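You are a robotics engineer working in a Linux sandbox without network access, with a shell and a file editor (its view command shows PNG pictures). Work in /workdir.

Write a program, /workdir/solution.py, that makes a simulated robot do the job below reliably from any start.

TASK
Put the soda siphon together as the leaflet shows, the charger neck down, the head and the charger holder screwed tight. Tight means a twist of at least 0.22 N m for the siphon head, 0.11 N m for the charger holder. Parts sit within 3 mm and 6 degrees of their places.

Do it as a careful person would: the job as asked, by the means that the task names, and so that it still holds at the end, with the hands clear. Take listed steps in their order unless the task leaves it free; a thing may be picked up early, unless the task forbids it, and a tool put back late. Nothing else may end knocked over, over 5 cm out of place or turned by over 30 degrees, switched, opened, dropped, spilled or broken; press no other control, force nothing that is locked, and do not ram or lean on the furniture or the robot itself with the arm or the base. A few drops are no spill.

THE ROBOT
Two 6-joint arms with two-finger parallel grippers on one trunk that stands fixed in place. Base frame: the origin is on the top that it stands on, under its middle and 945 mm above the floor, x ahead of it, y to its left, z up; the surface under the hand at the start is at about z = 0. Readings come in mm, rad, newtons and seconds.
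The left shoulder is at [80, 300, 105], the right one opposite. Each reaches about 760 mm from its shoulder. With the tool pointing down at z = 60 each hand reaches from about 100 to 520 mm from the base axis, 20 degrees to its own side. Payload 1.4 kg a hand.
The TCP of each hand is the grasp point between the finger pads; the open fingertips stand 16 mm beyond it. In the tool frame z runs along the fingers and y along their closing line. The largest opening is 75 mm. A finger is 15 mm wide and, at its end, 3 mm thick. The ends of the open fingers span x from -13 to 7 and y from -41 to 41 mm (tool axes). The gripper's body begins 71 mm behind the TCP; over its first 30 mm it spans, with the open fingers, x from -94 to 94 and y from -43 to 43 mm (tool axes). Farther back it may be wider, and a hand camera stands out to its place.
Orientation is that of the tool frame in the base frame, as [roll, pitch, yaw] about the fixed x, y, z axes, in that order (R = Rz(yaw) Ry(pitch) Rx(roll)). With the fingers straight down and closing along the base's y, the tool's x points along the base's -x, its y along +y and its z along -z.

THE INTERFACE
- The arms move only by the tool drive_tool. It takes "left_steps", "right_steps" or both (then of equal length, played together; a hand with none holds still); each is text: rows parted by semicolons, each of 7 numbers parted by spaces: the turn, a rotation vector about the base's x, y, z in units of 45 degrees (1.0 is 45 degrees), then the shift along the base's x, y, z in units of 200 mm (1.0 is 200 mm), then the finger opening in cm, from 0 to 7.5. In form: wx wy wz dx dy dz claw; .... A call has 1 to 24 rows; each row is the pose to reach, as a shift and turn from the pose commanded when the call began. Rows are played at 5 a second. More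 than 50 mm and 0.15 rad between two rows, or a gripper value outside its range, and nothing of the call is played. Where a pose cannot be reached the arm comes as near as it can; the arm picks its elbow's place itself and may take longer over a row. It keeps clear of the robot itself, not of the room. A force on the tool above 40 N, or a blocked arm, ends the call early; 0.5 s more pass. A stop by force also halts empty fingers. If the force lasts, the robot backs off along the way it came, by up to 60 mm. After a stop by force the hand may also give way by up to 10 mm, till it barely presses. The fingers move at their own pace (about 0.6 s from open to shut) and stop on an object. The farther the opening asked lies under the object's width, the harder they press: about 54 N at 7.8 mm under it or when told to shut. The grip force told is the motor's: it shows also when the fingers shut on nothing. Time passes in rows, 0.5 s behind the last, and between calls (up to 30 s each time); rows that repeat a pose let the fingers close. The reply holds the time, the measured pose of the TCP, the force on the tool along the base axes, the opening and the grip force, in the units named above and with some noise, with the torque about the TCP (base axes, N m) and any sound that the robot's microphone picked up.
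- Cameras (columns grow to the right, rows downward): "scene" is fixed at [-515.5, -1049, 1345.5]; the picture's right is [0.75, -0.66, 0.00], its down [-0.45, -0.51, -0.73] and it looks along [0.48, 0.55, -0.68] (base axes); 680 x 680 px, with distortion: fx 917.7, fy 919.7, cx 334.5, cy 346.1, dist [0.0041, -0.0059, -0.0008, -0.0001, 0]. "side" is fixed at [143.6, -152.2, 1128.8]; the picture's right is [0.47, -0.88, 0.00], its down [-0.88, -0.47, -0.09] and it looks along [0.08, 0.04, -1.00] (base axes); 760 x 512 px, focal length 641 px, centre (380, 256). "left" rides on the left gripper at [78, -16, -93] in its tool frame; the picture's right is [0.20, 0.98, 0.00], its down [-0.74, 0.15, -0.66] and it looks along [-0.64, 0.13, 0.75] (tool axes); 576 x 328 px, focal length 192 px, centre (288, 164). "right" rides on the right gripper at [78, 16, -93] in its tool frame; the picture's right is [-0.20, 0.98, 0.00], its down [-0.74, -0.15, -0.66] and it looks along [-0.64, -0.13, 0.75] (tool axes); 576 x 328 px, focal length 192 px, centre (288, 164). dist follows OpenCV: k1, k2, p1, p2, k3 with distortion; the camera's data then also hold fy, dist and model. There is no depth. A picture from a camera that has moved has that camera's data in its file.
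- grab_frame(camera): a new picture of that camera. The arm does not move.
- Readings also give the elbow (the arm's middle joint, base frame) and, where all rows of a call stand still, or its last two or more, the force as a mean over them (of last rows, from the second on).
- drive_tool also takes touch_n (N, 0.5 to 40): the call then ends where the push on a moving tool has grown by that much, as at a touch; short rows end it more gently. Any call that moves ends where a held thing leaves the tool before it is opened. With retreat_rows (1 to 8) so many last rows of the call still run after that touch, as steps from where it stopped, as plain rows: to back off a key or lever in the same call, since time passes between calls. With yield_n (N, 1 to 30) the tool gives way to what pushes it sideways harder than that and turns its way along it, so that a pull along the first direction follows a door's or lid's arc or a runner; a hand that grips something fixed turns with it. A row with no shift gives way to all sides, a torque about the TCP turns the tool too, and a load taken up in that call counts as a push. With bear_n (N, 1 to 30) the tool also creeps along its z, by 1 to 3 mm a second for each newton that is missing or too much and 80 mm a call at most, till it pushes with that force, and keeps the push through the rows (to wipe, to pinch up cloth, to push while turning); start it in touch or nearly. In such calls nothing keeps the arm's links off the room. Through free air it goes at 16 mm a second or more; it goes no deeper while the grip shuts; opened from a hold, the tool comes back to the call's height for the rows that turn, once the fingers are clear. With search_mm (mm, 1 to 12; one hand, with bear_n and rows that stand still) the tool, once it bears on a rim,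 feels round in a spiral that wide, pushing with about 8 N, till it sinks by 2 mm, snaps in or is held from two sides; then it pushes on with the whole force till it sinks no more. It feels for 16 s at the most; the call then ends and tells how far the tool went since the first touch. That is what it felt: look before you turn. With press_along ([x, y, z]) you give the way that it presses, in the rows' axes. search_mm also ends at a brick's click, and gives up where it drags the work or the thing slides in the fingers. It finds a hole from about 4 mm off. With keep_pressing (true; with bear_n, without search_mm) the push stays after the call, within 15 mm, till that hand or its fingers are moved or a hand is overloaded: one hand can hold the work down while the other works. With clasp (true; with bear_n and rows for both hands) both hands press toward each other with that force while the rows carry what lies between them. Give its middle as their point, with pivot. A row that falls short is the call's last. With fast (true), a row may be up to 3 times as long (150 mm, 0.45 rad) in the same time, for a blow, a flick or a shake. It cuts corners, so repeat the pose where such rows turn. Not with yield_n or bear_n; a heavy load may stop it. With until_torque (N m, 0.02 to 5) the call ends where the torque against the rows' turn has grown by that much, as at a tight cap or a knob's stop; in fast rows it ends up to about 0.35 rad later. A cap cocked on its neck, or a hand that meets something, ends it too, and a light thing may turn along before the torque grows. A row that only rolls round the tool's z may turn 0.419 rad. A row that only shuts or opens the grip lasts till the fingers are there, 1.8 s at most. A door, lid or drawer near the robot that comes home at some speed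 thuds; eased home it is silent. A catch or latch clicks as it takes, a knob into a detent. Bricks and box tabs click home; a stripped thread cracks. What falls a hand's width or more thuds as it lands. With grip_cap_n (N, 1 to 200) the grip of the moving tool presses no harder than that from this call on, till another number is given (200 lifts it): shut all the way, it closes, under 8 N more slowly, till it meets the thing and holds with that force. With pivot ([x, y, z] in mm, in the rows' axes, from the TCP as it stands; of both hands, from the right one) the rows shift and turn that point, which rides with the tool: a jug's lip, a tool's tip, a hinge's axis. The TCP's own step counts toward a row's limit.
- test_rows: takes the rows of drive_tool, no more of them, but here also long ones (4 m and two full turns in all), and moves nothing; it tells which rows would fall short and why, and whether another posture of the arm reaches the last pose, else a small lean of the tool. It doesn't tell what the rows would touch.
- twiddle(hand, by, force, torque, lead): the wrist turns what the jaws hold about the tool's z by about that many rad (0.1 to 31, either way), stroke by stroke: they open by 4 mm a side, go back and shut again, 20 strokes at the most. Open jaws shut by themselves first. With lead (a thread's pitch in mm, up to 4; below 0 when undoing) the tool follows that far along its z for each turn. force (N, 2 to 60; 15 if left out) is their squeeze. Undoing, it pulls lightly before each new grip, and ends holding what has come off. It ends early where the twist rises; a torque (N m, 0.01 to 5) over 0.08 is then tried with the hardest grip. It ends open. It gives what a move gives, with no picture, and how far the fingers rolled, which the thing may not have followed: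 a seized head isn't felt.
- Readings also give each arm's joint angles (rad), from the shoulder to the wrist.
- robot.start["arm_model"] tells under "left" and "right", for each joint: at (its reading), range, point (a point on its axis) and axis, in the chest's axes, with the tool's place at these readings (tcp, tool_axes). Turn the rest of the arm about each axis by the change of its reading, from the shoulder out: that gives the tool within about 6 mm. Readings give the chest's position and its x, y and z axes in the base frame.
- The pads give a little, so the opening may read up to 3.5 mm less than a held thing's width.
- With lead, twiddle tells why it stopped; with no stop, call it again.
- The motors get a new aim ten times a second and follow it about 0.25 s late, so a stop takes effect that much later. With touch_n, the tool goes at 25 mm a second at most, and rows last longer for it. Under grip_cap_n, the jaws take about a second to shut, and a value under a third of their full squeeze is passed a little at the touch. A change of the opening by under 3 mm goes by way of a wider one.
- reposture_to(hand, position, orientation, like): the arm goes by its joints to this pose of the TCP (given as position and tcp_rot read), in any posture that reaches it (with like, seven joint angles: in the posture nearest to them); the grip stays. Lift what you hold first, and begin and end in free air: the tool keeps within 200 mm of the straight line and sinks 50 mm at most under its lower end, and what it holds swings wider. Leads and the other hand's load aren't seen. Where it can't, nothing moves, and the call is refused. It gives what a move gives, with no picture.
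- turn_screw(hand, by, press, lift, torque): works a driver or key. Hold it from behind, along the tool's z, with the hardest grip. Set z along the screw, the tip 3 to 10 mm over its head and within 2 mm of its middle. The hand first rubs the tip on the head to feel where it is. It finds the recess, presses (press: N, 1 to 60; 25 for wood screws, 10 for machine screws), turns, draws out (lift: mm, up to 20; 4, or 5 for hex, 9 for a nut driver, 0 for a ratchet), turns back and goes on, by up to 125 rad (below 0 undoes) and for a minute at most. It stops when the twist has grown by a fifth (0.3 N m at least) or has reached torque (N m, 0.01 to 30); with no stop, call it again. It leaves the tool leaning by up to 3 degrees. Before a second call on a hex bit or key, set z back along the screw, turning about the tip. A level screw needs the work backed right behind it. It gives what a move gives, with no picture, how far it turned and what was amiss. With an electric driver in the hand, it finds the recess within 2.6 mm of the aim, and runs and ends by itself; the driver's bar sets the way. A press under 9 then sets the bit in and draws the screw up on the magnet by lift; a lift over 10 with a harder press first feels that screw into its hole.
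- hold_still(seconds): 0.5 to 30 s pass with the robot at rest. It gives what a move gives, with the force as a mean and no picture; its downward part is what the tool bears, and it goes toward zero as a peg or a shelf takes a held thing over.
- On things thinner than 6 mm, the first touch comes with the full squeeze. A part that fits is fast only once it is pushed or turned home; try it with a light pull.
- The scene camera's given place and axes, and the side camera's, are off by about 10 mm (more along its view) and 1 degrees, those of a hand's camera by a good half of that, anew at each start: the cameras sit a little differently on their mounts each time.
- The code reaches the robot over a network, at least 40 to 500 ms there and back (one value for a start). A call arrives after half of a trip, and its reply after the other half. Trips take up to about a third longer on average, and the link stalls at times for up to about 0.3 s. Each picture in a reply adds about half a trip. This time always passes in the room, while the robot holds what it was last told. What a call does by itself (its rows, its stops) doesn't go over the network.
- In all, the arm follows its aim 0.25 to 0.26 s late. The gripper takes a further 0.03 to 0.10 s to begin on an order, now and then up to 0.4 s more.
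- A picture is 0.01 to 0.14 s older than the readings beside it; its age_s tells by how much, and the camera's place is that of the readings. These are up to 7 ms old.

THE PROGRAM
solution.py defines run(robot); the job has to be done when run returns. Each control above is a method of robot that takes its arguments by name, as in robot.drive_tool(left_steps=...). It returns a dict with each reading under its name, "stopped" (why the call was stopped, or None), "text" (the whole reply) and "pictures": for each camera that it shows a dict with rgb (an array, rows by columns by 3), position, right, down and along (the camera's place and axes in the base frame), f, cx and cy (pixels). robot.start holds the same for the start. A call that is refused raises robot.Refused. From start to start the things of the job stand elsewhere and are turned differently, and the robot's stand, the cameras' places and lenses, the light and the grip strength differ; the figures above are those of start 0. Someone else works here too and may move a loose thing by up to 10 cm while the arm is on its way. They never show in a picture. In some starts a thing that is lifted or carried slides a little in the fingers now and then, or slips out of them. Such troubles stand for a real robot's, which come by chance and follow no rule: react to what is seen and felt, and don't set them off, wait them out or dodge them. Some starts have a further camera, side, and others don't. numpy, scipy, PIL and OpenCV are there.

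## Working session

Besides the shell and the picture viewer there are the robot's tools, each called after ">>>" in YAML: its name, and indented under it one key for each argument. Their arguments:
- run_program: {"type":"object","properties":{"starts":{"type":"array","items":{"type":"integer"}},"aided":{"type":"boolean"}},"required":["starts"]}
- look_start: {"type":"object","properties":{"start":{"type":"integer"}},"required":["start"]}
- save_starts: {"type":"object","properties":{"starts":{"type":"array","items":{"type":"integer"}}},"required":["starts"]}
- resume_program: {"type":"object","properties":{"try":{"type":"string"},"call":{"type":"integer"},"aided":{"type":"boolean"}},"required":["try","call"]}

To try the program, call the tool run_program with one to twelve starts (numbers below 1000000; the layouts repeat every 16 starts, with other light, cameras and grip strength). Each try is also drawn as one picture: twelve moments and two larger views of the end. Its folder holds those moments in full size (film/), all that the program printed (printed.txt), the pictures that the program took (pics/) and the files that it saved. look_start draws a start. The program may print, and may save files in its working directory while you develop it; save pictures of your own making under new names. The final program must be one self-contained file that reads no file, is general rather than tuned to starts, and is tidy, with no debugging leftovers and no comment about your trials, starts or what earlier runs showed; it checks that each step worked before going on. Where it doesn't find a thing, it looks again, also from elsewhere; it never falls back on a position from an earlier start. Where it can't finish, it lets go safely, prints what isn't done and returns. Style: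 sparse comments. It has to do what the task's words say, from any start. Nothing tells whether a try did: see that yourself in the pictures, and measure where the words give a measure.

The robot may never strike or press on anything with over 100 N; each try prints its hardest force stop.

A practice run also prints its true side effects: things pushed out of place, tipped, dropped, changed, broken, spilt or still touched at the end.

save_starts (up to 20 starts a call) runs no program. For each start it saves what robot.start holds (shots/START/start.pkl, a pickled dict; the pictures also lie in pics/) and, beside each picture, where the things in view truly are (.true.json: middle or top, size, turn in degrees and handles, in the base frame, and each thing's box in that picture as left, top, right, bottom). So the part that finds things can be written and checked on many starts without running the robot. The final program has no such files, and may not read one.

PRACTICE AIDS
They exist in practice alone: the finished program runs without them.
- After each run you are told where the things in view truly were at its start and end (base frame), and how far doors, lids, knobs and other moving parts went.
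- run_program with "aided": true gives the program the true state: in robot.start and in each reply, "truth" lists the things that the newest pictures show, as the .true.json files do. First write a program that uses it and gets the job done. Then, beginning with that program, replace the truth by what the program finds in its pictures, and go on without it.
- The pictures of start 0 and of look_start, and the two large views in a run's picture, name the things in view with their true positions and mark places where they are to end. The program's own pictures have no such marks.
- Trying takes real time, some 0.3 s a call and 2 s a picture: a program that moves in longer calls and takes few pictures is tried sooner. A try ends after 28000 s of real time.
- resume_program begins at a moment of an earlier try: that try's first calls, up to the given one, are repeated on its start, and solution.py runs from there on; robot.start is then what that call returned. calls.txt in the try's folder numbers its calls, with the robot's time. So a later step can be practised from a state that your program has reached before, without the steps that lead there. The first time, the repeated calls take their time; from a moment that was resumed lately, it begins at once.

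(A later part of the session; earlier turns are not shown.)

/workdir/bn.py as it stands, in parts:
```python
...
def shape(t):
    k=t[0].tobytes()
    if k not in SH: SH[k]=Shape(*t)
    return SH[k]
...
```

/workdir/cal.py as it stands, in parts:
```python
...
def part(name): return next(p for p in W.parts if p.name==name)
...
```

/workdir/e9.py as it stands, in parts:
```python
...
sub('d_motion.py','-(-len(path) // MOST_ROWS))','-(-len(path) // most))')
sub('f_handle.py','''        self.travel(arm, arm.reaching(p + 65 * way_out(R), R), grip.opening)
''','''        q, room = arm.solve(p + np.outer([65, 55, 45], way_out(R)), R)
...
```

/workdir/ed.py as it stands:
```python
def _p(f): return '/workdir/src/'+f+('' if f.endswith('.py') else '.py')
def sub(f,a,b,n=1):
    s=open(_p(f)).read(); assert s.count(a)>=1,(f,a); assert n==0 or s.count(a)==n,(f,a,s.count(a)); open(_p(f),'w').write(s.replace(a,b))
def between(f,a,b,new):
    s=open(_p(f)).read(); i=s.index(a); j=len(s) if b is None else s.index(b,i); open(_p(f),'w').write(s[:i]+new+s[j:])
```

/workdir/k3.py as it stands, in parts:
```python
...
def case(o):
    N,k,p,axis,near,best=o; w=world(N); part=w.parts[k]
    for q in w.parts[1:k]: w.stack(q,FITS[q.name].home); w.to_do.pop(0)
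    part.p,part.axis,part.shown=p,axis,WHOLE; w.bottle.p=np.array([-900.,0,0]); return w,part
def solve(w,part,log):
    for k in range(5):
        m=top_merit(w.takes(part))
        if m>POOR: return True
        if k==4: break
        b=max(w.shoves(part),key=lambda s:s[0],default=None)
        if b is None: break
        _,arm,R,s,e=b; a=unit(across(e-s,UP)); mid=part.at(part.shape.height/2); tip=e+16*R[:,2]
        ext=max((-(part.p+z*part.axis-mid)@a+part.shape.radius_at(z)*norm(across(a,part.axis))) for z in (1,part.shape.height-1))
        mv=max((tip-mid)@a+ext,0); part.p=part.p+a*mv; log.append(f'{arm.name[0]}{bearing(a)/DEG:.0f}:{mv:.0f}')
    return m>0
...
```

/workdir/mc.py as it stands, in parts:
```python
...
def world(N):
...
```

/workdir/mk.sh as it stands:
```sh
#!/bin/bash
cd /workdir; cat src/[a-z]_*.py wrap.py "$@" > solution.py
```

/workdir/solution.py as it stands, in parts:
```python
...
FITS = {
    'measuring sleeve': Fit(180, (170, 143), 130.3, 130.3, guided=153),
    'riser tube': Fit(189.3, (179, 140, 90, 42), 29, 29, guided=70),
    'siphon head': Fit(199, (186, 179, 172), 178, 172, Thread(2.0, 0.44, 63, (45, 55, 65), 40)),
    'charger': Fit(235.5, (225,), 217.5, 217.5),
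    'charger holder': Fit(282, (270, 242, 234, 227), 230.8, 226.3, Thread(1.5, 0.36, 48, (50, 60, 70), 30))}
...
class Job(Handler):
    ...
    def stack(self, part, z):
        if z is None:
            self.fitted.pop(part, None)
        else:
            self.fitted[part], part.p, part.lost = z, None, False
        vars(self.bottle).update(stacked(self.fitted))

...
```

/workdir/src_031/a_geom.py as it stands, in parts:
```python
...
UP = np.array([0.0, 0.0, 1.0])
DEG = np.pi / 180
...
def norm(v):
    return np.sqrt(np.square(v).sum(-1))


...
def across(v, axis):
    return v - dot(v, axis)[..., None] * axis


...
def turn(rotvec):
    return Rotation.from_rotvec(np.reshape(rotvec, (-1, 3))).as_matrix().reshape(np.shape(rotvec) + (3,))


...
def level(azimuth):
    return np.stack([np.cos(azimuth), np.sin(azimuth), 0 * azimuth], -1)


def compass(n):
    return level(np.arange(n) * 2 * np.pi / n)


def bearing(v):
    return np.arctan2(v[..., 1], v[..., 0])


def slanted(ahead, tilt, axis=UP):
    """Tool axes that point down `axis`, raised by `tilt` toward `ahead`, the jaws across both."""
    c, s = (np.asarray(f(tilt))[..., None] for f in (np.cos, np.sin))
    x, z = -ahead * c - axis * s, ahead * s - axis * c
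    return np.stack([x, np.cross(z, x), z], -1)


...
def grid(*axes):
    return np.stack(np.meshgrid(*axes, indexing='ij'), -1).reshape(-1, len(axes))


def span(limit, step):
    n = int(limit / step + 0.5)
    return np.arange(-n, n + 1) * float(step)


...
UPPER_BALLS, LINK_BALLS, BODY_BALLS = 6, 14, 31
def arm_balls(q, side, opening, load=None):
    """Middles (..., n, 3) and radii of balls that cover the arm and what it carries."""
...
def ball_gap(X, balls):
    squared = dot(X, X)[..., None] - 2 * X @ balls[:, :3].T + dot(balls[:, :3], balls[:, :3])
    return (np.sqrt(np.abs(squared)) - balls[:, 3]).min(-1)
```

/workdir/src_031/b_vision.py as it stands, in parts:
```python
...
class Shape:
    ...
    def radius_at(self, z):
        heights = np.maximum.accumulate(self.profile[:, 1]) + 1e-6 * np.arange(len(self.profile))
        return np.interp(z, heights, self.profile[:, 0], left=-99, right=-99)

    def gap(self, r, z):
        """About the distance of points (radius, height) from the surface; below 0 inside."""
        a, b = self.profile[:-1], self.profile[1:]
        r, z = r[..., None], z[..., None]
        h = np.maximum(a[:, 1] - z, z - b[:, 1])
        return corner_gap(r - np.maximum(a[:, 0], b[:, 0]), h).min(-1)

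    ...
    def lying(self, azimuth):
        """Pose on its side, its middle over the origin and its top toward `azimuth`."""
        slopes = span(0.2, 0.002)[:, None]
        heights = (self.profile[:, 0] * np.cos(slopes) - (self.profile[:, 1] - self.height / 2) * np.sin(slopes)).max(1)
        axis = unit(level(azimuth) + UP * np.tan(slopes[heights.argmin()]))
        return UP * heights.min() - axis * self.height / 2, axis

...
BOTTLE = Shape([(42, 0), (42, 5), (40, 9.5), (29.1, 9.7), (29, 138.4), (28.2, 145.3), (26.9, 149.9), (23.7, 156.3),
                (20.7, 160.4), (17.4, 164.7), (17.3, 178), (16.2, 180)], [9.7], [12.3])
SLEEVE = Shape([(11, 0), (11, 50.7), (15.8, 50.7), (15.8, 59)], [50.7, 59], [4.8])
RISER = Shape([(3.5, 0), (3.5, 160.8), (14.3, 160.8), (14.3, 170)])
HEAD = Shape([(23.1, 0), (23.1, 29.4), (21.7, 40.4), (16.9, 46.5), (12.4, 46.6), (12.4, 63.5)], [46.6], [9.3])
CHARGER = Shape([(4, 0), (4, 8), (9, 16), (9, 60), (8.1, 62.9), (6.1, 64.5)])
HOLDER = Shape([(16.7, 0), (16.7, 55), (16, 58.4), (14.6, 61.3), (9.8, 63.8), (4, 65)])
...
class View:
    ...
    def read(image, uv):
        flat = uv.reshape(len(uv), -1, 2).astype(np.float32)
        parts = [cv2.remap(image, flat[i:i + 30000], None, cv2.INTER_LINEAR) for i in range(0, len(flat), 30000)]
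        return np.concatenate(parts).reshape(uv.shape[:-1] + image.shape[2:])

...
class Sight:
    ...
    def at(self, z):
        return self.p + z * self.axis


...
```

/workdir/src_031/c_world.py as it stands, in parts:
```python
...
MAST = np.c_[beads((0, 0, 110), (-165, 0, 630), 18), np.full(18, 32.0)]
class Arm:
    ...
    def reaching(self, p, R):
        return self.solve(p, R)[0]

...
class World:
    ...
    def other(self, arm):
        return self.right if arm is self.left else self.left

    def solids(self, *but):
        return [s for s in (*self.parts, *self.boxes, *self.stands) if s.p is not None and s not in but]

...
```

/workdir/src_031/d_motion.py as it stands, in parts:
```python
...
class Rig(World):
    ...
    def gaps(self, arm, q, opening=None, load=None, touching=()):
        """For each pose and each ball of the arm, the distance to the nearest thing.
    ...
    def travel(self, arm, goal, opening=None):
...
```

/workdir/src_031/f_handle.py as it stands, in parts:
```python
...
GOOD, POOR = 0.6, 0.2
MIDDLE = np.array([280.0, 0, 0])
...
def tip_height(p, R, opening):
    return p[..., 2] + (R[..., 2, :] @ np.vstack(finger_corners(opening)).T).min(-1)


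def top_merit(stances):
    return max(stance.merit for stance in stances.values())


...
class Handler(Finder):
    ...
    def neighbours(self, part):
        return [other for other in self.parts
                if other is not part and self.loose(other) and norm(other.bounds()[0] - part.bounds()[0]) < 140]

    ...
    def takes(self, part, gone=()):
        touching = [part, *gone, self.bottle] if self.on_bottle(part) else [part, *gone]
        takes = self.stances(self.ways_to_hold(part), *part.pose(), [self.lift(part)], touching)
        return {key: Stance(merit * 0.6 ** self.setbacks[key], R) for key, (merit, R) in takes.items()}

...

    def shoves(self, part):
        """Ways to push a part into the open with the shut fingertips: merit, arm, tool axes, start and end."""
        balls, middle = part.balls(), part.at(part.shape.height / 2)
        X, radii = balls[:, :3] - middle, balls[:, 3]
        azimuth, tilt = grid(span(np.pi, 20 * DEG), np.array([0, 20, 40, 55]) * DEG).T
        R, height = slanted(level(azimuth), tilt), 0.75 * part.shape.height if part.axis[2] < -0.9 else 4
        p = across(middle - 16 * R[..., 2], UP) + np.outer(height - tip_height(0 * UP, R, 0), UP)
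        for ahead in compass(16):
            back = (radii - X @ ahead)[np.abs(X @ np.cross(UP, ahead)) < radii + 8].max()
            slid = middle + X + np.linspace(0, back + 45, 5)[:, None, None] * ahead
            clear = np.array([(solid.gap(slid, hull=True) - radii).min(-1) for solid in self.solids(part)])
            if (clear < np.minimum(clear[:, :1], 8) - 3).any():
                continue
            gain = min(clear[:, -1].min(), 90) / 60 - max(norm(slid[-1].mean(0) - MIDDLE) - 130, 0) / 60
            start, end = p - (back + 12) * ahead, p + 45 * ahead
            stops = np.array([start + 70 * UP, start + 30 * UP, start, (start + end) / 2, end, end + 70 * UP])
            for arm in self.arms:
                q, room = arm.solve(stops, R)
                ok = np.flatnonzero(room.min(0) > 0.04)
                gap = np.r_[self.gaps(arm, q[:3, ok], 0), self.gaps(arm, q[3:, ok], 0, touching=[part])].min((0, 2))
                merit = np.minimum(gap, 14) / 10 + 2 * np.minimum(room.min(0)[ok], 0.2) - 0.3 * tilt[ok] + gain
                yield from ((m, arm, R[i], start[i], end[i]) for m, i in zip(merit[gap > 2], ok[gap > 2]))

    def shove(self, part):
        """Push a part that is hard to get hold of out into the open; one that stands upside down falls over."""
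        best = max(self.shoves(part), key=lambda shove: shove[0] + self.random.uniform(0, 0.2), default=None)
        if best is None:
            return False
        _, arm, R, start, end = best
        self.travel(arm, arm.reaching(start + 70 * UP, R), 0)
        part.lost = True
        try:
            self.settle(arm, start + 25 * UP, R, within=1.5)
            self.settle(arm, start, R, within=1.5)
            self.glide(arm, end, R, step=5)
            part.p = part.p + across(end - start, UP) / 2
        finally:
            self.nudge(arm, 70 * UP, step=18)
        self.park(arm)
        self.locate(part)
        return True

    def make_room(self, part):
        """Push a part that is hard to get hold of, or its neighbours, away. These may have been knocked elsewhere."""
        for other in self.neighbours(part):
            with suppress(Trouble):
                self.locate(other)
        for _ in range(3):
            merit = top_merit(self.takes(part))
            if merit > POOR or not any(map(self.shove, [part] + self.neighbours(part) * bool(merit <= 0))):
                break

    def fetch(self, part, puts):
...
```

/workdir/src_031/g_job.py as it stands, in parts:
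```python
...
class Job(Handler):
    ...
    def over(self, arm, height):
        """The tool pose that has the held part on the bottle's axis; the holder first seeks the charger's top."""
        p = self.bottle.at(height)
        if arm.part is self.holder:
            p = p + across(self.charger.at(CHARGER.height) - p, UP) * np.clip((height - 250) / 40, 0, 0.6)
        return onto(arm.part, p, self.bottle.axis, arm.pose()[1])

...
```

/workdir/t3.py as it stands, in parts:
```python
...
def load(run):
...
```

```bash
cd /workdir && cat > k5.py <<'EOF'
from k3 import *
def gaps2(self, arm, q, opening=None, load=None, touching=()):
    X, radii = arm_balls(q, arm.side, arm.width if opening is None else opening, load)
    floor = X[..., 2] - 4
    floor[..., BODY_BALLS:] += 26 if touching else 14
    G={'floor':floor,'other':ball_gap(X, np.vstack([self.other(arm).balls(), MAST]))}
    for k,solid in enumerate(self.solids(arm.part)):
        g=solid.gap(X,hull=True)
        if solid is self.stands[arm is self.right]: g[...,:UPPER_BALLS]=999
        if solid in touching: g[...,LINK_BALLS:]=999
        G[getattr(solid,'name','box')+str(k)]=g
    own = norm(X[..., LINK_BALLS:, None, :] - X[..., None, :UPPER_BALLS:2, :]).min(-1) - 46
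    G['own']=np.concatenate([0*X[...,:LINK_BALLS,0]+999,own],-1)
    return {k:g-radii for k,g in G.items()}
def probe(w,part):
    balls, middle = part.balls(), part.at(part.shape.height / 2)
    X, radii = balls[:, :3] - middle, balls[:, 3]
    azimuth, tilt, roll = grid(span(np.pi, 20 * DEG), np.array([0,10, 20, 40, 55]) * DEG, np.array([0,45,90,135,180,225,270,315])*DEG).T
    R, height = slanted(level(azimuth), tilt)@turn(roll[:,None]*UP), 4
    p = across(middle - 16 * R[..., 2], UP) + np.outer(height - tip_height(0 * UP, R, 0), UP)
    res=[]
    for ahead in compass(16):
        back = (radii - X @ ahead)[np.abs(X @ np.cross(UP, ahead)) < radii + 8].max()
        slid = middle + X + np.linspace(0, back + 25, 5)[:, None, None] * ahead
        clear = np.array([(solid.gap(slid, hull=True) - radii).min(-1) for solid in w.solids(part)])
        if (clear < np.minimum(clear[:, :1], 8) - 3).any(): continue
        start, end = p - (back + 12) * ahead, p + 25 * ahead
        stops = np.array([start + 70 * UP, start + 30 * UP, start, (start + end) / 2, end, end + 70 * UP])
        for arm in w.arms:
            q, room = arm.solve(stops, R); ok = np.flatnonzero(room.min(0) > 0.04)
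            if not len(ok): continue
            G1=gaps2(w,arm,q[:3,ok],0); G2=gaps2(w,arm,q[3:,ok],0,touching=[part])
            G={k:np.r_[G1[k],G2[k]] for k in G1}; tot=np.min([g.min((0,2)) for g in G.values()],0); i=tot.argmax()
            res.append((round(tot[i]),arm.name,round(bearing(ahead)/DEG),'az%.0f t%.0f r%.0f'%(azimuth[ok[i]]/DEG,tilt[ok[i]]/DEG,roll[ok[i]]/DEG),{k:(round(g[:,i].min()),)+tuple(map(int,np.unravel_index(g[:,i].argmin(),g[:,i].shape))) for k,g in G.items() if g[:,i].min()<4}))
    for r in sorted(res,key=lambda r:-r[0])[:3]: print('   ',r)
for N,k,m,az in [(6,3,(123,-285),154),(3,3,(119.3,225.4),99),(8,1,(119.2,269.4),68),(2,5,(115.7,-320.7),85),(3,5,(114.6,-250.9),90)]:
    foot,ax=world(N).parts[k].shape.lying(az*DEG); w,part=case((N,k,foot+[*m,0],ax,'',0)); print(N,part.name,m,az); probe(w,part)
EOF
OMP_NUM_THREADS=1 python3 k5.py; ls runs | grep 031_246; ls runs/031_246*/ 
```

```text
6 siphon head (123, -285) 154
    (-4, 'left', -67, 'az-120 t55 r315', {'other': (2, 5, 46), 'box10': (-4, 2, 46)})
    (-7, 'left', -90, 'az-120 t55 r315', {'other': (-7, 5, 46)})
    (-13, 'right', -90, 'az-100 t20 r270', {'siphon head1': (-13, 4, 0), 'stand7': (-7, 4, 30), 'own': (-9, 5, 42)})
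3 siphon head (119.3, 225.4) 99
    (0, 'left', -113, 'az-180 t20 r135', {'box4': (0, 4, 14)})
    (-1, 'left', -135, 'az-180 t20 r135', {'box4': (3, 4, 14), 'box9': (-1, 4, 45)})
    (-7, 'left', -90, 'az160 t20 r135', {'siphon head1': (-3, 2, 34), 'box4': (0, 3, 14), 'stand6': (3, 1, 45), 'own': (-7, 0, 41)})
8 measuring sleeve (119.2, 269.4) 68
    (-5, 'right', 68, 'az100 t55 r315', {'floor': (-5, 3, 30), 'other': (-5, 4, 14), 'box6': (3, 4, 38), 'stand8': (3, 4, 15), 'box11': (-4, 2, 43)})
    (-12, 'right', 45, 'az100 t40 r270', {'other': (-2, 4, 17), 'riser tube2': (-8, 4, 30), 'box6': (4, 4, 38), 'stand8': (-4, 4, 14), 'box11': (-12, 2, 46)})
    (-15, 'left', -90, 'az-140 t20 r180', {'box6': (-10, 4, 32), 'stand8': (1, 4, 22), 'own': (-15, 0, 30)})
2 charger holder (115.7, -320.7) 85
    (-15, 'right', 90, 'az120 t20 r180', {'stand5': (-5, 4, 34), 'own': (-15, 5, 38)})
    (-16, 'left', -67, 'az-100 t55 r270', {'other': (-9, 0, 46), 'stand5': (-16, 4, 30), 'box8': (-8, 2, 46)})
    (-17, 'right', 45, 'az160 t20 r225', {'charger holder1': (-1, 2, 41), 'stand5': (-3, 3, 46), 'box8': (-15, 2, 46), 'own': (-17, 2, 30)})
3 charger holder (114.6, -250.9) 90
    (0, 'left', -67, 'az-120 t55 r315', {'box8': (0, 2, 44)})
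    (-6, 'right', -67, 'az-160 t20 r225', {'box8': (-6, 2, 46), 'own': (1, 5, 42)})
    (-11, 'left', 0, 'az-140 t40 r45', {'other': (4, 0, 43), 'charger holder1': (-7, 2, 42), 'stand5': (0, 0, 45), 'box8': (-11, 2, 46)})ls: cannot access 'runs/031_246*/': No such file or directory
```

```bash
cd /workdir && cat > e11.py <<'EOF'
exec(open('ed.py').read())
between('f_handle.py','    def shoves(self, part):','        self.travel(arm, arm.reaching(start + 70 * UP, R), 0)','''    def shoves(self, part, far):
        """Ways to push a part into the open with the shut fingertips: merit, arm, tool axes, start and end."""
        balls, middle = part.balls(), part.at(part.shape.height / 2)
        X, radii = balls[:, :3] - middle, balls[:, 3]
        azimuth, tilt, roll = grid(span(180, 20), [0, 20, 40, 55], span(135, 45)).T * DEG
        R, awkward = slanted(level(azimuth), tilt) @ turn(roll[:, None] * UP), 0.3 * tilt + 0.2 * np.abs(roll)
        height = 0.75 * part.shape.height if part.axis[2] < -0.9 else 4
        p = across(middle - 16 * R[..., 2], UP) + np.outer(height - tip_height(0 * UP, R, 0), UP)
        for ahead in compass(16):
            back = (radii - X @ ahead)[np.abs(X @ np.cross(UP, ahead)) < radii + 8].max()
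            slid = middle + X + np.linspace(0, back + far, 5)[:, None, None] * ahead
            clear = np.array([(solid.gap(slid, hull=True) - radii).min(-1) for solid in self.solids(part)])
            if (clear < np.minimum(clear[:, :1], 8) - 3).any():
                continue
            gain = min(clear[:, -1].min(), 90) / 60 - max(norm(slid[-1].mean(0) - MIDDLE) - 130, 0) / 60
            start, end = p - (back + 12) * ahead, p + far * ahead
            stops = np.array([start + 70 * UP, start + 30 * UP, start, (start + end) / 2, end, end + 70 * UP])
            for arm in self.arms:
                q, room = arm.solve(stops, R)
                ok = np.flatnonzero(room.min(0) > 0.04)
                gap = np.r_[self.gaps(arm, q[:3, ok], 0), self.gaps(arm, q[3:, ok], 0, touching=[part])].min((0, 2))
                merit = np.minimum(gap, 14) / 10 + 2 * np.minimum(room.min(0)[ok], 0.2) - awkward[ok] + gain
                yield from ((m, arm, R[i], start[i], end[i]) for m, i in zip(merit[gap > 2], ok[gap > 2]))

    def shove(self, part):
        """Push a part that is hard to get hold of out into the open; one that stands upside down falls over."""
        shoves = list(self.shoves(part, 45)) or list(self.shoves(part, 15))
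        if not shoves:
            return False
        _, arm, R, start, end = max(shoves, key=lambda shove: shove[0] + self.random.uniform(0, 0.2))
''')
EOF
python3 e11.py && sed -i 's/b=max(w.shoves(part),key=lambda s:s\[0\],default=None)/b=max(list(w.shoves(part,45)) or list(w.shoves(part,15)),key=lambda s:s[0],default=None)/' k3.py && export OMP_NUM_THREADS=1; python3 k3.py 0 > v/k0.txt 2>&1 & python3 k3.py 1 > v/k1.txt 2>&1; wait; cat v/k0.txt v/k1.txt; ls runs | tail -15
```

```text
7 r tube [359.9 172.1] az-66 - | 7 n head [ 598.  -134.9] az-58 - | 15 holder [591.3  -0.8] az93 - l-113:77 l45:79 l-90:77 l22:41 | 15 sleeve [ 211.8 -161.1] az155 siphon head | 10 sleeve [ 478.6 -164.1] az-19 - | 3 n head [551.1 -70.9] az-156 - l23:77 l-90:79 | 10 harger [161.9 256.5] az3 - | 6 r tube [141.1  95.6] az110 - | 2 n head [513.3 -38.2] az-47 - r45:67 l-135:69 r45:67 l67:69 | 3 harger [ 453.  -101.4] az-147 leaflet l0:75 l-23:69 | 3 holder [ 114.6 -250.9] az90 plate | 
 695 230 Counter({'-': 8, 'siphon head': 1, 'leaflet': 1, 'plate': 1}) 11 98s
8 sleeve [152.3 307.4] az146 - | 4 r tube [608.9 158.4] az69 - l-90:129 | 7 r tube [ 607.5 -401.8] az24 - | 4 n head [396.5 102.9] az62 block | 10 sleeve [ 86.6 149.7] az76 - | 6 r tube [132.3 108.9] az110 - | 6 harger [140.9 246.1] az148 - | 7 r tube [ 587.2 -388.1] az46 - | 8 sleeve [119.2 269.4] az68 plate | 2 harger [256.4 130.7] az-71 - | 2 holder [ 115.7 -320.7] az85 plate | 4 n head [410.9  -5.3] az97 leaflet r90:79 | 6 holder [ 125.6 -309.2] az-65 plate | 
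 694 220 Counter({'-': 8, 'plate': 3, 'block': 1, 'leaflet': 1}) 13 79s
031_start211
031_start219
031_start223
031_start241
031_start246
031_start248
m0_1
m10_1
m12_1
m13_1
m14_1
m1_1
m5_1
m8_1
m9_1
```

```bash
cd /workdir && cat > k6.py <<'EOF'
exec(open('k5.py').read().split('for N,k,m,az in')[0])
for s in (0,1):
    out,tot=pickle.load(open(f'k2_{s}.pkl','rb'))
    for o in out:
        w=None
        mid=o[2]+o[3]*[BOTTLE,SLEEVE,RISER,HEAD,CHARGER,HOLDER][o[1]].height/2
        if any(norm(mid[:2]-m)<0.2 for m in np.array([(359.9,172.1),(141.1,95.6),(132.3,108.9),(161.9,256.5),(140.9,246.1),(256.4,130.7),(152.3,307.4),(86.6,149.7),(396.5,102.9),(211.8,-161.1),(478.6,-164.1)])):
            w,part=case(o); zs=np.linspace(2,part.shape.height-2,12); X=part.p+zs[:,None]*part.axis
            print(o[0],part.name,mid,[(getattr(b,'name','block' if b is w.block else 'leaflet' if b is w.leaflet else 'plate'),round(g)) for b in w.solids(part) if (g:=(b.gap(X,True)-part.shape.radius_at(zs)).min())<60],'%.2f'%top_merit(w.takes(part)))
            probe(w,part)
EOF
OMP_NUM_THREADS=1 python3 k6.py | cut -c1-230
```

```text
7 riser tube [359.9 172.1   9.3] [('charger', 38), ('block', 0)] -0.20
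    (-2, 'left', 135, 'az0 t55 r315', {'riser tube1': (1, 2, 41), 'box5': (-2, 2, 44)})
    (-2, 'right', 135, 'az40 t55 r45', {'riser tube1': (0, 2, 42), 'box5': (-2, 1, 45)})
    (-3, 'left', -135, 'az0 t55 r315', {'riser tube1': (1, 2, 45), 'box5': (-3, 1, 44)})
15 measuring sleeve [ 211.8 -161.1   13.7] [('siphon head', -24)] -1.00
    (-8, 'left', 135, 'az-140 t40 r180', {'siphon head3': (-8, 3, 43)})
    (-8, 'left', -45, 'az-100 t55 r270', {'siphon head3': (-8, 3, 44)})
    (-10, 'left', 112, 'az-140 t40 r180', {'measuring sleeve1': (1, 2, 39), 'siphon head3': (-10, 3, 41)})
10 measuring sleeve [ 478.6 -164.1   13.7] [('leaflet', -9)] -1.00
    (-62, 'right', 0, 'az40 t55 r270', {'box7': (-62, 5, 34)})
    (-62, 'right', 90, 'az-40 t55 r180', {'floor': (-23, 2, 14), 'measuring sleeve1': (-7, 2, 36), 'box7': (-62, 1, 20)})
    (-62, 'right', -90, 'az-40 t55 r180', {'floor': (-23, 2, 14), 'box7': (-62, 2, 17)})
10 charger [161.9 256.5   9. ] [('block', 0), ('stand', 29), ('plate', 32)] -0.38
    (-7, 'left', 0, 'az-160 t20 r180', {'charger1': (-1, 2, 44), 'box3': (-7, 2, 38), 'own': (-1, 1, 33)})
    (-12, 'left', 23, 'az-120 t40 r180', {'charger1': (-6, 2, 40), 'box3': (-8, 2, 42), 'stand5': (1, 2, 22), 'own': (-12, 1, 22)})
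    (-13, 'left', 90, 'az-100 t40 r180', {'charger1': (-7, 2, 40), 'box3': (-13, 1, 45), 'own': (1, 1, 22)})
6 riser tube [141.1  95.6   9.3] [('charger', 39), ('block', 1), ('plate', 17)] -0.63
    (0, 'right', -90, 'az0 t40 r0', {'riser tube1': (0, 2, 46), 'box5': (0, 2, 43)})
    (-2, 'left', -90, 'az-20 t40 r0', {'riser tube1': (1, 2, 46), 'box5': (-2, 2, 43)})
    (-7, 'right', -113, 'az0 t40 r0', {'riser tube1': (4, 2, 46), 'box5': (-7, 2, 43)})
8 measuring sleeve [152.3 307.4  13.7] [('block', 1), ('stand', 5), ('plate', 18)] -0.39
    (1, 'left', 68, 'az180 t10 r135', {'measuring sleeve1': (1, 2, 39), 'box6': (1, 2, 38), 'own': (1, 2, 22)})
    (-3, 'left', 45, 'az-180 t20 r135', {'measuring sleeve1': (-3, 2, 39), 'box6': (-3, 2, 32)})
    (-4, 'left', 90, 'az-120 t10 r180', {'measuring sleeve1': (-1, 2, 39), 'box6': (0, 2, 38), 'own': (-4, 2, 22)})
4 siphon head [396.5 102.9  22.6] [('charger', 29), ('block', 1), ('leaflet', 29)] -0.26
    (1, 'left', 180, 'az-80 t20 r0', {'box5': (1, 2, 15)})
    (1, 'left', -158, 'az40 t20 r0', {'siphon head1': (2, 2, 33), 'charger2': (3, 2, 19), 'box4': (1, 2, 35)})
    (-5, 'left', 158, 'az-80 t10 r45', {'siphon head1': (-5, 2, 38), 'box5': (-4, 2, 31)})
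10 measuring sleeve [ 86.6 149.7  13.7] [('riser tube', 28), ('charger', 37), ('block', 1), ('plate', 8)] -0.76
    (-3, 'right', -113, 'az80 t20 r270', {'other': (2, 4, 11), 'measuring sleeve1': (3, 2, 37), 'box6': (-3, 2, 37), 'stand10': (1, 4, 19), 'box11': (1, 2, 44)})
    (-7, 'left', -113, 'az-120 t0 r45', {'other': (0, 4, 12), 'riser tube2': (-7, 4, 30), 'box6': (-5, 2, 37), 'stand10': (3, 4, 16), 'box11': (1, 2, 44), 'own': (-6, 2, 20)})
    (-12, 'left', -135, 'az-20 t40 r0', {'riser tube2': (-8, 1, 15), 'box6': (-11, 2, 43), 'stand8': (-3, 2, 22), 'own': (-12, 2, 22)})
6 riser tube [132.3 108.9   9.3] [('charger', 43), ('block', 5), ('stand', 55), ('plate', 1)] -0.45
    (1, 'left', -90, 'az-40 t40 r0', {'riser tube1': (1, 2, 46), 'box5': (2, 2, 35)})
    (1, 'right', -90, 'az40 t20 r315', {'riser tube1': (1, 2, 45), 'box5': (1, 2, 36)})
    (-1, 'right', -113, 'az0 t40 r0', {'riser tube1': (3, 2, 46), 'box5': (-1, 2, 43)})
6 charger [140.9 246.1   9. ] [('block', 1), ('stand', 7), ('plate', 11)] -0.99
    (-1, 'left', 23, 'az-160 t20 r180', {'charger1': (-1, 2, 39), 'box3': (1, 2, 32), 'own': (4, 2, 22)})
    (-4, 'left', 45, 'az-140 t20 r180', {'charger1': (-1, 2, 39), 'box3': (2, 2, 38), 'own': (-4, 2, 22)})
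    (-4, 'left', 68, 'az-140 t20 r180', {'charger1': (-1, 2, 39), 'box3': (-4, 2, 38)})
2 charger [256.4 130.7   9. ] [('block', 2)] -0.71
    (1, 'right', 90, 'az120 t55 r45', {'box3': (1, 1, 45)})
    (1, 'left', -67, 'az-120 t40 r135', {'box3': (1, 1, 45)})
    (0, 'right', -67, 'az140 t40 r0', {'charger1': (2, 2, 45), 'box3': (0, 2, 39)})
```

```bash
cd /workdir && cat > e12.py <<'EOF'
exec(open('ed.py').read())
sub('f_handle.py','''    def shoves(self, part, far):
        """Ways to push a part into the open with the shut fingertips: merit, arm, tool axes, start and end."""
''','''    def shoves(self, part, far, brush):
        """Ways to push a part `far` with the shut fingertips: merit, arm, tool axes, start and end.

        The balls round the fingers, which are fuller than these, may reach into things by `brush`."""
''')
sub('f_handle.py','''                gap = np.r_[self.gaps(arm, q[:3, ok], 0), self.gaps(arm, q[3:, ok], 0, touching=[part])].min((0, 2))
''','''                gap = np.r_[self.gaps(arm, q[:3, ok], 0), self.gaps(arm, q[3:, ok], 0, touching=[part])].min(0)
                gap = np.minimum(gap[:, :BODY_BALLS].min(1), gap[:, BODY_BALLS:].min(1) + brush)
''')
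sub('f_handle.py','''    def shove(self, part):
''','''    def shove(self, part, far=45, brush=0):
''')
sub('f_handle.py','list(self.shoves(part, 45)) or list(self.shoves(part, 15))','list(self.shoves(part, far, brush))')
sub('f_handle.py','''            if merit > POOR or not any(map(self.shove, [part] + self.neighbours(part) * bool(merit <= 0))):
                break
''','''            efforts = ((other, *how) for how in ((45, 0), (15, 0), (15, 7)) for other in [part] + self.neighbours(part))
            if merit > POOR or not (self.shove(part) if merit > 0 else any(self.shove(*effort) for effort in efforts)):
                break
''')
sub('f_handle.py','def shove(self, part, far=45, brush=0):','def shove(self, part, far=45, brush=0):')
EOF
python3 e12.py && sed -i 's/list(w.shoves(part,45)) or list(w.shoves(part,15))/list(w.shoves(part,45,0)) or (m<=0 and (list(w.shoves(part,15,0)) or list(w.shoves(part,15,7)))) or []/' k3.py && cat >> k3.py <<'EOF'
    w=world(6); foot,ax=HEAD.lying(154*DEG); w,part=case((6,3,foot+[123.,-285,0],ax,'246',0)); log=[]; print('246',solve(w,part,log),log)
EOF
export OMP_NUM_THREADS=1; python3 k3.py 0 > v/k0.txt 2>&1 & python3 k3.py 1 > v/k1.txt 2>&1; wait; cat v/k0.txt v/k1.txt; cat wrap.py; cat mock.py | head -60
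```

```text
7 n head [ 598.  -134.9] az-58 - | 15 holder [591.3  -0.8] az93 - l-113:77 l45:79 l-90:77 l22:41 | 15 sleeve [ 211.8 -161.1] az155 siphon head | 10 sleeve [ 478.6 -164.1] az-19 - | 3 n head [551.1 -70.9] az-156 - l23:77 l-90:79 | 10 harger [161.9 256.5] az3 - | 2 n head [513.3 -38.2] az-47 - r45:67 l-135:69 r45:67 l67:69 | 3 harger [ 453.  -101.4] az-147 leaflet l0:75 l-23:69 | 
 695 230 Counter({'-': 6, 'siphon head': 1, 'leaflet': 1}) 8 99s
246 True ['l-67:46', 'r68:70', 'r90:79']
4 r tube [608.9 158.4] az69 - l-90:129 | 7 r tube [ 607.5 -401.8] az24 - | 6 harger [140.9 246.1] az148 - | 7 r tube [ 587.2 -388.1] az46 - | 8 sleeve [119.2 269.4] az68 plate | 2 holder [ 115.7 -320.7] az85 plate | 
 694 220 Counter({'-': 4, 'plate': 2}) 6 83s
246 True ['l-67:46', 'r68:70', 'r90:79']
# ---- development wrapper
import pickle,time,traceback,os,copy
np.set_printoptions(precision=1,suppress=True,linewidth=200)
NM={'siphon bottle':'bottle','measuring sleeve':'sleeve','riser tube':'riser','gas charger':'charger','siphon head':'head','charger holder':'holder'}
KEY={'bottle':'bottle','measuring sleeve':'sleeve','riser tube':'riser','charger':'charger','siphon head':'head','charger holder':'holder'}
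class Dev:
    def __init__(s,robot):
        s.r=robot; s.start=robot.start; s.Refused=robot.Refused; s.T={}; s.n=0; s.f=open('dev.txt','w',buffering=1); s.lf=open('calls.pkl','wb'); s.w=None; s.t0=time.time(); s.t=0; s.truth(robot.start); os.makedirs('ov',exist_ok=True); s.keep('start',{},robot.start); s.hook=None
    def keep(s,name,kw,rep): pickle.dump((name,kw,rep),s.lf); s.lf.flush()
    def truth(s,rep):
        s.fresh=set()
        for t in rep.get('truth',[]): s.T[NM.get(t['name'],t['name'])]=t; s.fresh.add(NM.get(t['name'],t['name']))
    def say(s,*a): print(f'[{s.n} {time.time()-s.t0:.0f}s]',*a,file=s.f)
    def __getattr__(s,name):
        def call(**kw):
            rep=getattr(s.r,name)(**kw); s.n+=1; s.truth(rep); s.keep(name,kw,rep)
            if name!='grab_frame':
                h='left' if 'left_steps' in kw else 'right'; rows=kw.get(h+'_steps','').split(';'); s.t=rep.get('time_s',0)
                last=np.array(rows[-1].split(),float) if rows[0] else np.zeros(7)
                snd=[l for l in rep['text'].split('\n') if not l.startswith(('left_','right_','time_s','chest','truth','left joints allow','right joints allow','stopped'))]
                s.say(name[:5],h[0],len(rows),'d',last[3:6]*200,'w%.0f'%(45*norm(last[:3])),{k:v for k,v in kw.items() if 'steps' not in k} or '','P',np.array(rep[h+'_position']),'F',np.array(rep[h+'_force']),'Tz',rep[h+'_ft_torque'][2],rep[('left' if h=='right' else 'right')+'_ft_torque'][2],'g',rep[h+'_gripper_width'],rep[h+'_gripper_force'],'STOP '+rep['stopped'] if rep['stopped'] else '','SND '+' '.join(snd)[:200] if ''.join(snd).strip() else '')
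            return rep
        return call
def brief(x):
    if isinstance(x,(Arm,Part)): return x.name.split()[-1]
    if isinstance(x,Grip): return f'{x.z:.0f}/{np.arctan2(-x.axis[0],-x.axis[2])/DEG:.0f}'
    if isinstance(x,np.ndarray): return f'az{bearing(-x[:,0])/DEG:.0f}' if x.shape==(3,3) else str(x) if x.size<7 else '..'
    if isinstance(x,(tuple,list)): return '('+','.join(brief(y) for y in x[:7])+')'
    if isinstance(x,(float,np.floating)): return f'{x:.2f}'
    return '..' if isinstance(x,(dict,Shot)) else str(x)
def spy(w,dev):
    dev.w=w; w.dev=dev; hv=w.hand_view; see=w.see; sight=w.sight; picture=w.picture; ids={}
    def pic(arm): p=picture(arm); p['id']=dev.n; return p
    def hand_view(arm,pic):
        v=hv(arm,pic); v.im=(255*(pic['rgb'][:,:,::-1]/255.)**.7).astype(np.uint8).copy(); v.id=pic.get('id',0); v.txt=arm.name[0]+str(v.id)
        if not os.path.exists(f'ov/{v.id:04d}.jpg'): dump(v)
        return v
    def dump(v):
        im=v.im[::-1,::-1].copy(); cv2.putText(im,v.txt,(4,14),0,.45,(0,255,255),1); cv2.imwrite(f'ov/{v.id:04d}.jpg',im,[cv2.IMWRITE_JPEG_QUALITY,95])
    def sight2(arm,view,part,*a,**k):
        s=sight(arm,view,part,*a,**k); dev.s=s
        if s.p is None: s.p,s.axis=part.pose()
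        return s
    obs=w.belief.observe
    def obs2(*a): dev.surprise=obs(*a); return dev.surprise
    w.belief.observe=obs2
    def see2(arm,view,part,*a,**k):
        dev.surprise=-1; ok=see(arm,view,part,*a,**k); s=dev.s; key=KEY[part.name]
        X,_=view.visible(*view.edge_points(part.shape,s.p,s.axis,part.shown))
        for u in np.round(view.pixels(X)).astype(int) if len(X) else []: view.im[u[1],u[0]]=(0,255,0) if ok else (0,0,255)
        view.txt+=f' {key[:3]} {s.quality:.2f}'; dump(view); t=dev.T.get(key) if key in dev.fresh and view.id==dev.n else None
        dev.say('   see',arm.name[0],key,bool(ok),f'q{s.quality:.2f} n{s.count}','sh',s.shift,'rot',rotvec(s.R)/DEG,'est',part.at(90 if part is w.bottle else part.shape.height/2),part.pose()[1][:2]/DEG,*(['true',t['centre'],t['tilt']] if t else []),'s%.1f'%dev.surprise)
        return ok
    w.hand_view,w.see,w.sight,w.picture=hand_view,see2,sight2,pic
    def trace(name,pre=True):
        f=getattr(w,name)
        def g(*a,**k):
            if pre: dev.say('>>',name,*[brief(x) for x in a],f't={dev.t:.0f}')
            if dev.hook: dev.hook(name,*a)
            try: r=f(*a,**k)
            except Trouble as e:
                if not hasattr(e,'said'): dev.say('TROUBLE',name,e); e.said=1
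                raise
            if r is not None: dev.say('<<',name,brief(r))
            return r
        setattr(w,name,g)
    for n in 'survey mount locate approach pick put_down insert post lower seated tighten snug let_go clear_away shove'.split(): trace(n)
    for n in 'centre detour find travel withdraw'.split(): trace(n,False)
    route=w.route
    def route2(arm,goal):
        try: return route(arm,goal)
        except Trouble:
            pickle.dump(dict(arm=arm.name,goal=goal,arms=[dict(read=a.read,error=a.error,width=a.width,part=a.part and a.part.name,grip=a.grip and vars(a.grip)) for a in w.arms],parts=[dict(p=p.p,axis=p.axis,shown=p.shown,lost=p.lost) for p in w.parts],boxes=[dict(p=b.p,R=b.R) for b in w.boxes],fitted={p.name:z for p,z in w.fitted.items()}),open(f'route{dev.n}.pkl','wb')); raise
    w.route=route2
    watch=w.watch
    def watch2(arm):
        r=watch(arm); part=arm.part; b=w.bottle; h=w.height(part); z=max(FITS[part.name].mouth-h,0) if not FITS[part.name].thread else 0
        dev.say('OFFSET',across(part.at(z)-b.p,b.axis)[:2],'h %.1f'%h,(part.pose()[1]-b.axis)[:2]/DEG); return r
    w.watch=watch2
    seated=w.seated; stack=w.stack
    def stack2(part,z):
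        if z is not None and part.p is not None: dev.say('SEAT',part.name,'dz %.1f'%(w.height(part)-z),'top off',across(part.at(part.shape.height)-w.bottle.p,w.bottle.axis)[:2],'lean',(part.axis-w.bottle.axis)[:2]/DEG)
        stack(part,z)
    w.stack=stack2
HOOK=None
def run(robot):
    dev=Dev(robot)
    try:
        w=Job(dev); spy(w,dev)
        if HOOK: HOOK(w,dev)
        w.assemble()
    except Exception: dev.say(traceback.format_exc()); print(traceback.format_exc()[-900:])
    dev.say('END',f't={dev.t:.0f} cpu={time.process_time():.0f}')
# crude stand-in for the robot: kinematics, rule-based contacts and a flat renderer.  mock.py LAYOUT SEED [events]
import pickle,sys,os,json,time,glob,shutil
N,SEED=int(sys.argv[1]),int(sys.argv[2]); EV=sys.argv[3:]
D=f'/workdir/runs/m{N}_{SEED}'; shutil.rmtree(D,ignore_errors=True); os.makedirs(D); src=open('/workdir/solution.py').read(); os.chdir(D); open('solution.py','w').write(src); exec(compile(src,D+'/solution.py','exec'))
rng=np.random.default_rng(SEED); INV={v:k for k,v in NM.items()}
class Mock:
    class Refused(Exception): pass
    def __init__(s):
        st=pickle.load(open(f'/workdir/shots/{N}/start.pkl','rb')); T={}
        for f in glob.glob(f'/workdir/shots/{N}/pics/000_*.true.json'):
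            for t in json.load(open(f))['things']: T[NM.get(t['name'],t['name'])]=t
        w=s.w=World(); w.note(st); s.t=0; s.seat={}; s.turned={}; s.hits={}; s.cap={}; s.tz={}; s.twist={}; s.ev=list(EV)
        for k in NM.values(): getattr(w,k).p=np.r_[T[k]['centre'][:2],round(T[k]['foot_top_z'][0])].astype(float)
        w.block.p=np.array(T['parts block']['centre'],float); w.block.R=turn(UP*T['parts block']['yaw']*DEG)
        x,y=T['leaflet']['centre'][:2]; yaw=(T['leaflet']['yaw']+90)*DEG; s.board=BOARD@turn(yaw*UP).T+[x,y,0]
        w.leaflet.R=turn(yaw*UP)@basis(unit(BOARD[3]-BOARD[0]),[0,-1,0]); w.leaflet.p=s.board.mean(0)+46*w.leaflet.R[:,2]
        for a in w.arms: a.error[:6]=rng.normal(size=6)*JOINT_OFFSET*.9; a.cmd=forward(a.read,a.side); a.eye=a.eye+rng.normal(size=3)*2; a.on=None; s.tz[a]=0
        s.start=s.reply(); s.start['pictures']={a.name:s.render(a) for a in w.arms}
    def reply(s,stopped=None):
        r=dict(text='',stopped=stopped,time_s=s.t)
        for a in s.w.arms: r.update({a.name+'_joint angles':np.insert(a.read,2,0),a.name+'_position':forward(a.read,a.side)[0],a.name+'_gripper_width':round(a.width,1),a.name+'_gripper_force':0,a.name+'_force':[0,0,round(getattr(a,'fz',0),1)],a.name+'_ft_torque':[0,0,round(s.tz[a]+rng.normal()*.04,2)]})
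        return r
    def grab_frame(s,camera):
        s.t+=.5; return {'pictures':{camera:s.render(getattr(s.w,camera))},'truth':[dict(name=INV[KEY[p.name]],centre=p.at(p.shape.height/2).round(),tilt=round(np.arccos(min(p.pose()[1][2],1))/DEG)) for p in s.w.parts]}
    def render(s,a):
        w=s.w; p,R=a.pose(); eye=p+R@a.eye; C=a.lens@R.T; im=np.full((656,1152,3),(170,150,125),np.uint8); items=[]
        def col(c,k=0): return np.array([182,162,137])*np.exp(np.linalg.solve(TINTS.T,c)+k)-12
        def add(X,c,key=None): items.append((norm(X.mean(0)-eye) if key is None else key,X,c))
        ring=level(np.arange(32)*np.pi/16)
        def pieces(part,z0=-1):
            q,ax=part.pose(); rr=ring@turn(swing(UP,ax+1e-9)).T; P=part.shape.profile; out=[]
            for (r0,h0),(r1,h1) in zip(P[:-1],P[1:]):
                if h1-h0>.3 and h1>z0: h0=max(h0,z0); out.append((q+ax*(h0+h1)/2,np.vstack([q+h0*ax+r0*rr,q+h1*ax+r1*rr]),col(part.colour[0],.28+.08*(r0>12))*(.8 if part is w.sleeve and r0<12 else 1),max(r0,r1)))
            return out
        bz=w.bottle.pose()[0]
        for part in w.parts:
            q,ax=part.pose(); z0=-1
            if w.block.gap(q+ax*2)<0: z0=52-q[2]
            inb=part is not w.bottle and norm((q-bz)[:2])<6 and ax[2]>.9
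            if inb and not FITS[part.name].thread: z0=FITS[part.name].mouth+bz[2]-q[2]
            for m,X,c,r in pieces(part,z0): add(X,c,norm(m-eye)-(120 if inb and FITS[part.name].thread else 0)-(40 if z0>0 and not inb else 0)-(40 if part is w.holder and inb else 0))
        B=w.block.p+(grid([-1,1],[-1,1],[-1,1])*BLOCK_HALF)@w.block.R.T; d=norm(w.block.p-eye); add(B,col([-.7,.22,.24]),d+20); add(B[1::2],col([-.3,.22,.24]),d+19); add(s.board,col([.3,0,0]),2000)
        for b in w.other(a).balls(): add(b[:3]+ring@C*b[3]*.8,(50,50,50))
        for f in finger_corners(a.width)+[HOUSING]: add(p+f@R.T,(45,45,45),-500)
        for _,X,c in sorted(items,key=lambda i:-i[0]):
            L=(X-eye)@C.T; 
            if (L[:,2]<5).any():
                if (L[:,2]>5).sum()<2 or len(X)==32: continue
                L[:,2]=np.maximum(L[:,2],5)
            uv=np.clip((L[:,:2]/L[:,2:]*192+[288,164])*2-.5,-2e4,2e4); cv2.fillConvexPoly(im,cv2.convexHull(np.round(uv*16).astype(np.int32)),np.clip(c,0,255).tolist(),8,4)
        im=np.clip(cv2.resize(im,(576,328),interpolation=cv2.INTER_AREA)+rng.normal(size=(328,576,3))*1.5,0,255).astype(np.uint8)
        return dict(rgb=im,position=eye,right=C[0],down=C[1],along=C[2],f=192.,cx=288.,cy=164.)
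    def lay(s,part,xy=None,az=None):
        m=part.at(part.shape.height/2)*[1,1,0] if xy is None else np.r_[xy,0]; ax=part.pose()[1]; az=(bearing(ax) if abs(ax[2])<.8 else rng.uniform(0,6.28)) if az is None else az
        part.arm=None; part.p,part.axis=part.shape.lying(az); part.p=part.p+m
        for _ in range(200):
            b=part.balls()
            if min((o.gap(b[:,:3])-b[:,3]).min() for o in s.w.solids(part))>2: break
            part.p=part.p+np.r_[rng.normal(size=2)*8,0]
        print('   mock: lying',part.name,part.at(part.shape.height/2).round(),round(az/DEG))
```

```bash
cd /workdir && head -c 1500 rp.py; echo ------; grep -l "def HOOK\|HOOK *=" *.py; cat x8.py; ls runs/031_start246; grep -n "TROUBLE\|>> mount\|>> locate" runs/031_start246/dev.txt | head -30; sed -n 60,140p mock.py | grep -n "ev" | cut -c1-250
```

```text
# replay a run through the program it was made with and dump every sighting:  rp.py SOLUTION RUN
import sys,pickle,os
sol,run_=sys.argv[1:3]; src=open(sol).read(); D=f'/workdir/runs/{run_}'; os.makedirs(D+'/rp',exist_ok=True); f=open(D+'/calls.pkl','rb'); os.chdir(D+'/rp'); exec(src)
class Rob:
    class Refused(Exception): pass
    def __init__(s): s.start=pickle.load(f)[2]; s.n=0
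    def __getattr__(s,name):
        def call(**kw):
            n,k,rep=pickle.load(f); s.n+=1
            assert n==name and set(k)==set(kw),(s.n,n,name)
            for p in rep.get('pictures',{}).values(): p['id']=s.n
            s.truth=rep.get('truth',[]); return rep
        return call
r=Rob(); w=Job(r); out=open(D+'/sights.pkl','wb'); sight=w.sight; hv=w.hand_view
def hand_view(arm,pic): v=hv(arm,pic); v.id=pic.get('id',0); return v
def desc(s): return ('box',s.half,s.p,s.R) if isinstance(s,Box) else (s.name,s.shape.profile,*s.pose())
def sight2(arm,view,part):
    s=sight(arm,view,part); p,axis=part.pose(); d=w.belief.doubt(part,arm,part.at(np.clip(part.shown,0,part.shape.height).mean()),axis)
    pickle.dump(dict(id=view.id,now=r.n,arm=arm.name,eye=view.eye,R=view.R,white=view.white,balls=view.balls,free=np.packbits(view.free>0),solids=[desc(x) for x in view.solids],name=part.name,fitted={k.name:v for k,v in w.fitted.items()},held=part.arm and part.arm.name,p=p,axis=axis,doubt=d,shown=part.shown,q=s.quality,n=s.count,sp=s.p,sa=s.axis,truth=r.truth),out); return s
w.sight,w.hand_view=sight------
sol016.py
sol018.py
sol019.py
sol029.py
sol031.py
solution.py
wrap.py
x5.py
x6.py
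x7.py
x8.py
def HOOK(w,dev):
    rng=np.random.default_rng(int(abs(dev.start['left_position'][0]*1000+dev.start['right_position'][1]*37))); drive=w.drive; st={'armed':False}; done=set()
    def hook(name,*a):
        if name=='insert' and a[0].part not in done: done.add(a[0].part); st['armed']=rng.random()<(.6 if a[0].part is w.head else .4)
    dev.hook=hook
    def drive2(arm,commands,openings,**o):
        if st['armed'] and arm.part:
            st['armed']=False; n=len(commands); k=int(rng.integers(1,max(n-1,2))); part=arm.part; commands=commands[:k+2]; op=np.array(openings[:k+2],float); op[k:]=arm.grip.width+8
            with arm.supposed_at(commands[min(k,len(commands)-1)]-arm.lead+arm.bias): st[part]=part.at(part.shape.height/2); low=min(part.at(0)[2],part.at(part.shape.height)[2])
            dev.say('DROP',part.name,'row',k,n,'at',st[part],'low %.0f'%low); arm.opening=op[-1]
            try: drive(arm,commands,op); arm.opening=0; drive(arm,commands[-1:].repeat(2,0),[0,0])
            finally:
                if arm.part: w.lose(arm)
            raise Trouble('dropped')
        return drive(arm,commands,openings,**o)
    w.drive=drive2; locate=w.locate
    def locate2(part):
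        try: locate(part)
        except Trouble: t=dev.T.get(KEY[part.name],{}); dev.say('MISSING',part.name,t.get('centre'),t.get('tilt')); raise
        t=dev.T[KEY[part.name]]; m=part.at(part.shape.height/2); dev.say('FOUND',part.name,m,part.axis,'true',t['centre'],t['tilt'],'scatter %.0f'%norm((m-st.get(part,m))[:2]),'bottle %.0f'%norm((m-w.bottle.p)[:2]))
    w.locate=locate2
    fetch=w.fetch; forced=set()
    def fetch2(part,puts):
        if part is not w.bottle and part.axis[2]<.5 and part not in forced:
            forced.add(part)
            if rng.random()<.7: dev.say('FORCED',part.name,'takes %.2f'%top_merit(w.takes(part))); w.shove(part)
        return fetch(part,puts)
    w.fetch=fetch2
calls.pkl
calls.txt
dev.txt
film
film.png
ov
pics
printed.txt
rp
solution.py
1:[0 0s] >> mount sleeve False t=0
142:[80 234s] >> mount tube False t=129
264:[144 382s] >> mount head False t=205
285:[161 418s] TROUBLE travel the siphon head slipped out of the left hand
286:[161 418s] >> mount head True t=235
292:[166 427s] >> locate head t=244
347:[222 573s] TROUBLE mount neither hand can take the siphon head to its place
348:[222 573s] >> mount head True t=370
349:[222 573s] >> locate head t=370
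376:[239 610s] TROUBLE mount neither hand can take the siphon head to its place
377:[239 610s] >> mount head True t=407
378:[239 610s] >> locate head t=407
405:[256 656s] TROUBLE mount neither hand can take the siphon head to its place
406:[256 656s] >> mount head True t=447
407:[256 656s] >> locate head t=447
426:[266 686s] TROUBLE mount neither hand can take the siphon head to its place
427:[266 686s] >> mount head True t=474
428:[266 686s] >> locate head t=474
455:[280 718s] TROUBLE approach the siphon head is not where it was
456:[280 718s] >> mount head True t=502
459:[282 723s] >> locate head t=508
485:[299 767s] TROUBLE mount neither hand can take the siphon head to its place
486:[299 767s] >> mount head True t=549
487:[299 767s] >> locate head t=549
513:[316 811s] TROUBLE mount neither hand can take the siphon head to its place
514:[316 811s] >> mount head True t=591
515:[316 811s] >> locate head t=591
534:[326 840s] TROUBLE mount neither hand can take the siphon head to its place
535:[326 840s] >> mount head True t=616
536:[326 840s] >> locate head t=616
14:            if room<-.05: s.hits['reach '+a.name]=(round(room,2),dev_n())
23:                for e in s.ev:
25:                        s.ev.remove(e); s.release(a); a.width=0; a.cmd=forward(a.read,a.side); return s.reply('stopped in row 3: the held thing left the tool')
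26:                    if e=='slide:'+KEY[part.name] and rng.uniform()<.1: s.ev.remove(e); T=turn([0,5*DEG,0]); part.p=T@part.p+[2,0,2]; part.axis=T@part.axis
30:                if w.other(a).on is not b: s.hits['unheld']=dev_n()
32:            for e in list(s.ev):
36:                        s.ev.remove(e); xy=o.p[:2]+level(rng.uniform(0,6.28))[:2]*90
49:                        if abs(g[1])>3: s.hits['offcentre '+o.name]=(g.round(1).tolist(),dev_n())
56:                if g<0 and g<s.hits.get(n,(0,))[0]: s.hits[n]=(round(g,1),dev_n())
63:def dev_n(): return DEV.n
64:_D=Dev
65:def Dev(r):
69:print(N,SEED,EV,'seated',len(m.seat),m.twist,'hits',m.hits,f'sim {m.t:.0f} calls {DEV.n} cpu {time.time()-t:.0f}','unused',m.ev); print(''.join('     '+l+'\n' for l in buf.getvalue().split('\n') if l and 'is in place' not in l),end='')
```

```bash
cd /workdir && sed -n 160,170p runs/031_start246/calls.txt | cut -c1-120; cat > x9.py <<'EOF'
def HOOK(w,dev):
    survey=w.survey
    def survey2():
        survey()
        for p in (w.sleeve,w.riser): w.stack(p,FITS[p.name].home)
    w.survey=survey2; del w.to_do[:2]
EOF
./mk.sh x9.py && python3 -m py_compile solution.py
```

```text
160 232.0 s grab_frame
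161 235.2 s drive_tool
162 236.2 s drive_tool
163 237.8 s drive_tool
164 239.3 s drive_tool
165 241.8 s drive_tool
166 243.9 s drive_tool
167 246.5 s drive_tool
168 248.7 s drive_tool
169 248.9 s grab_frame
170 252.5 s drive_tool
```

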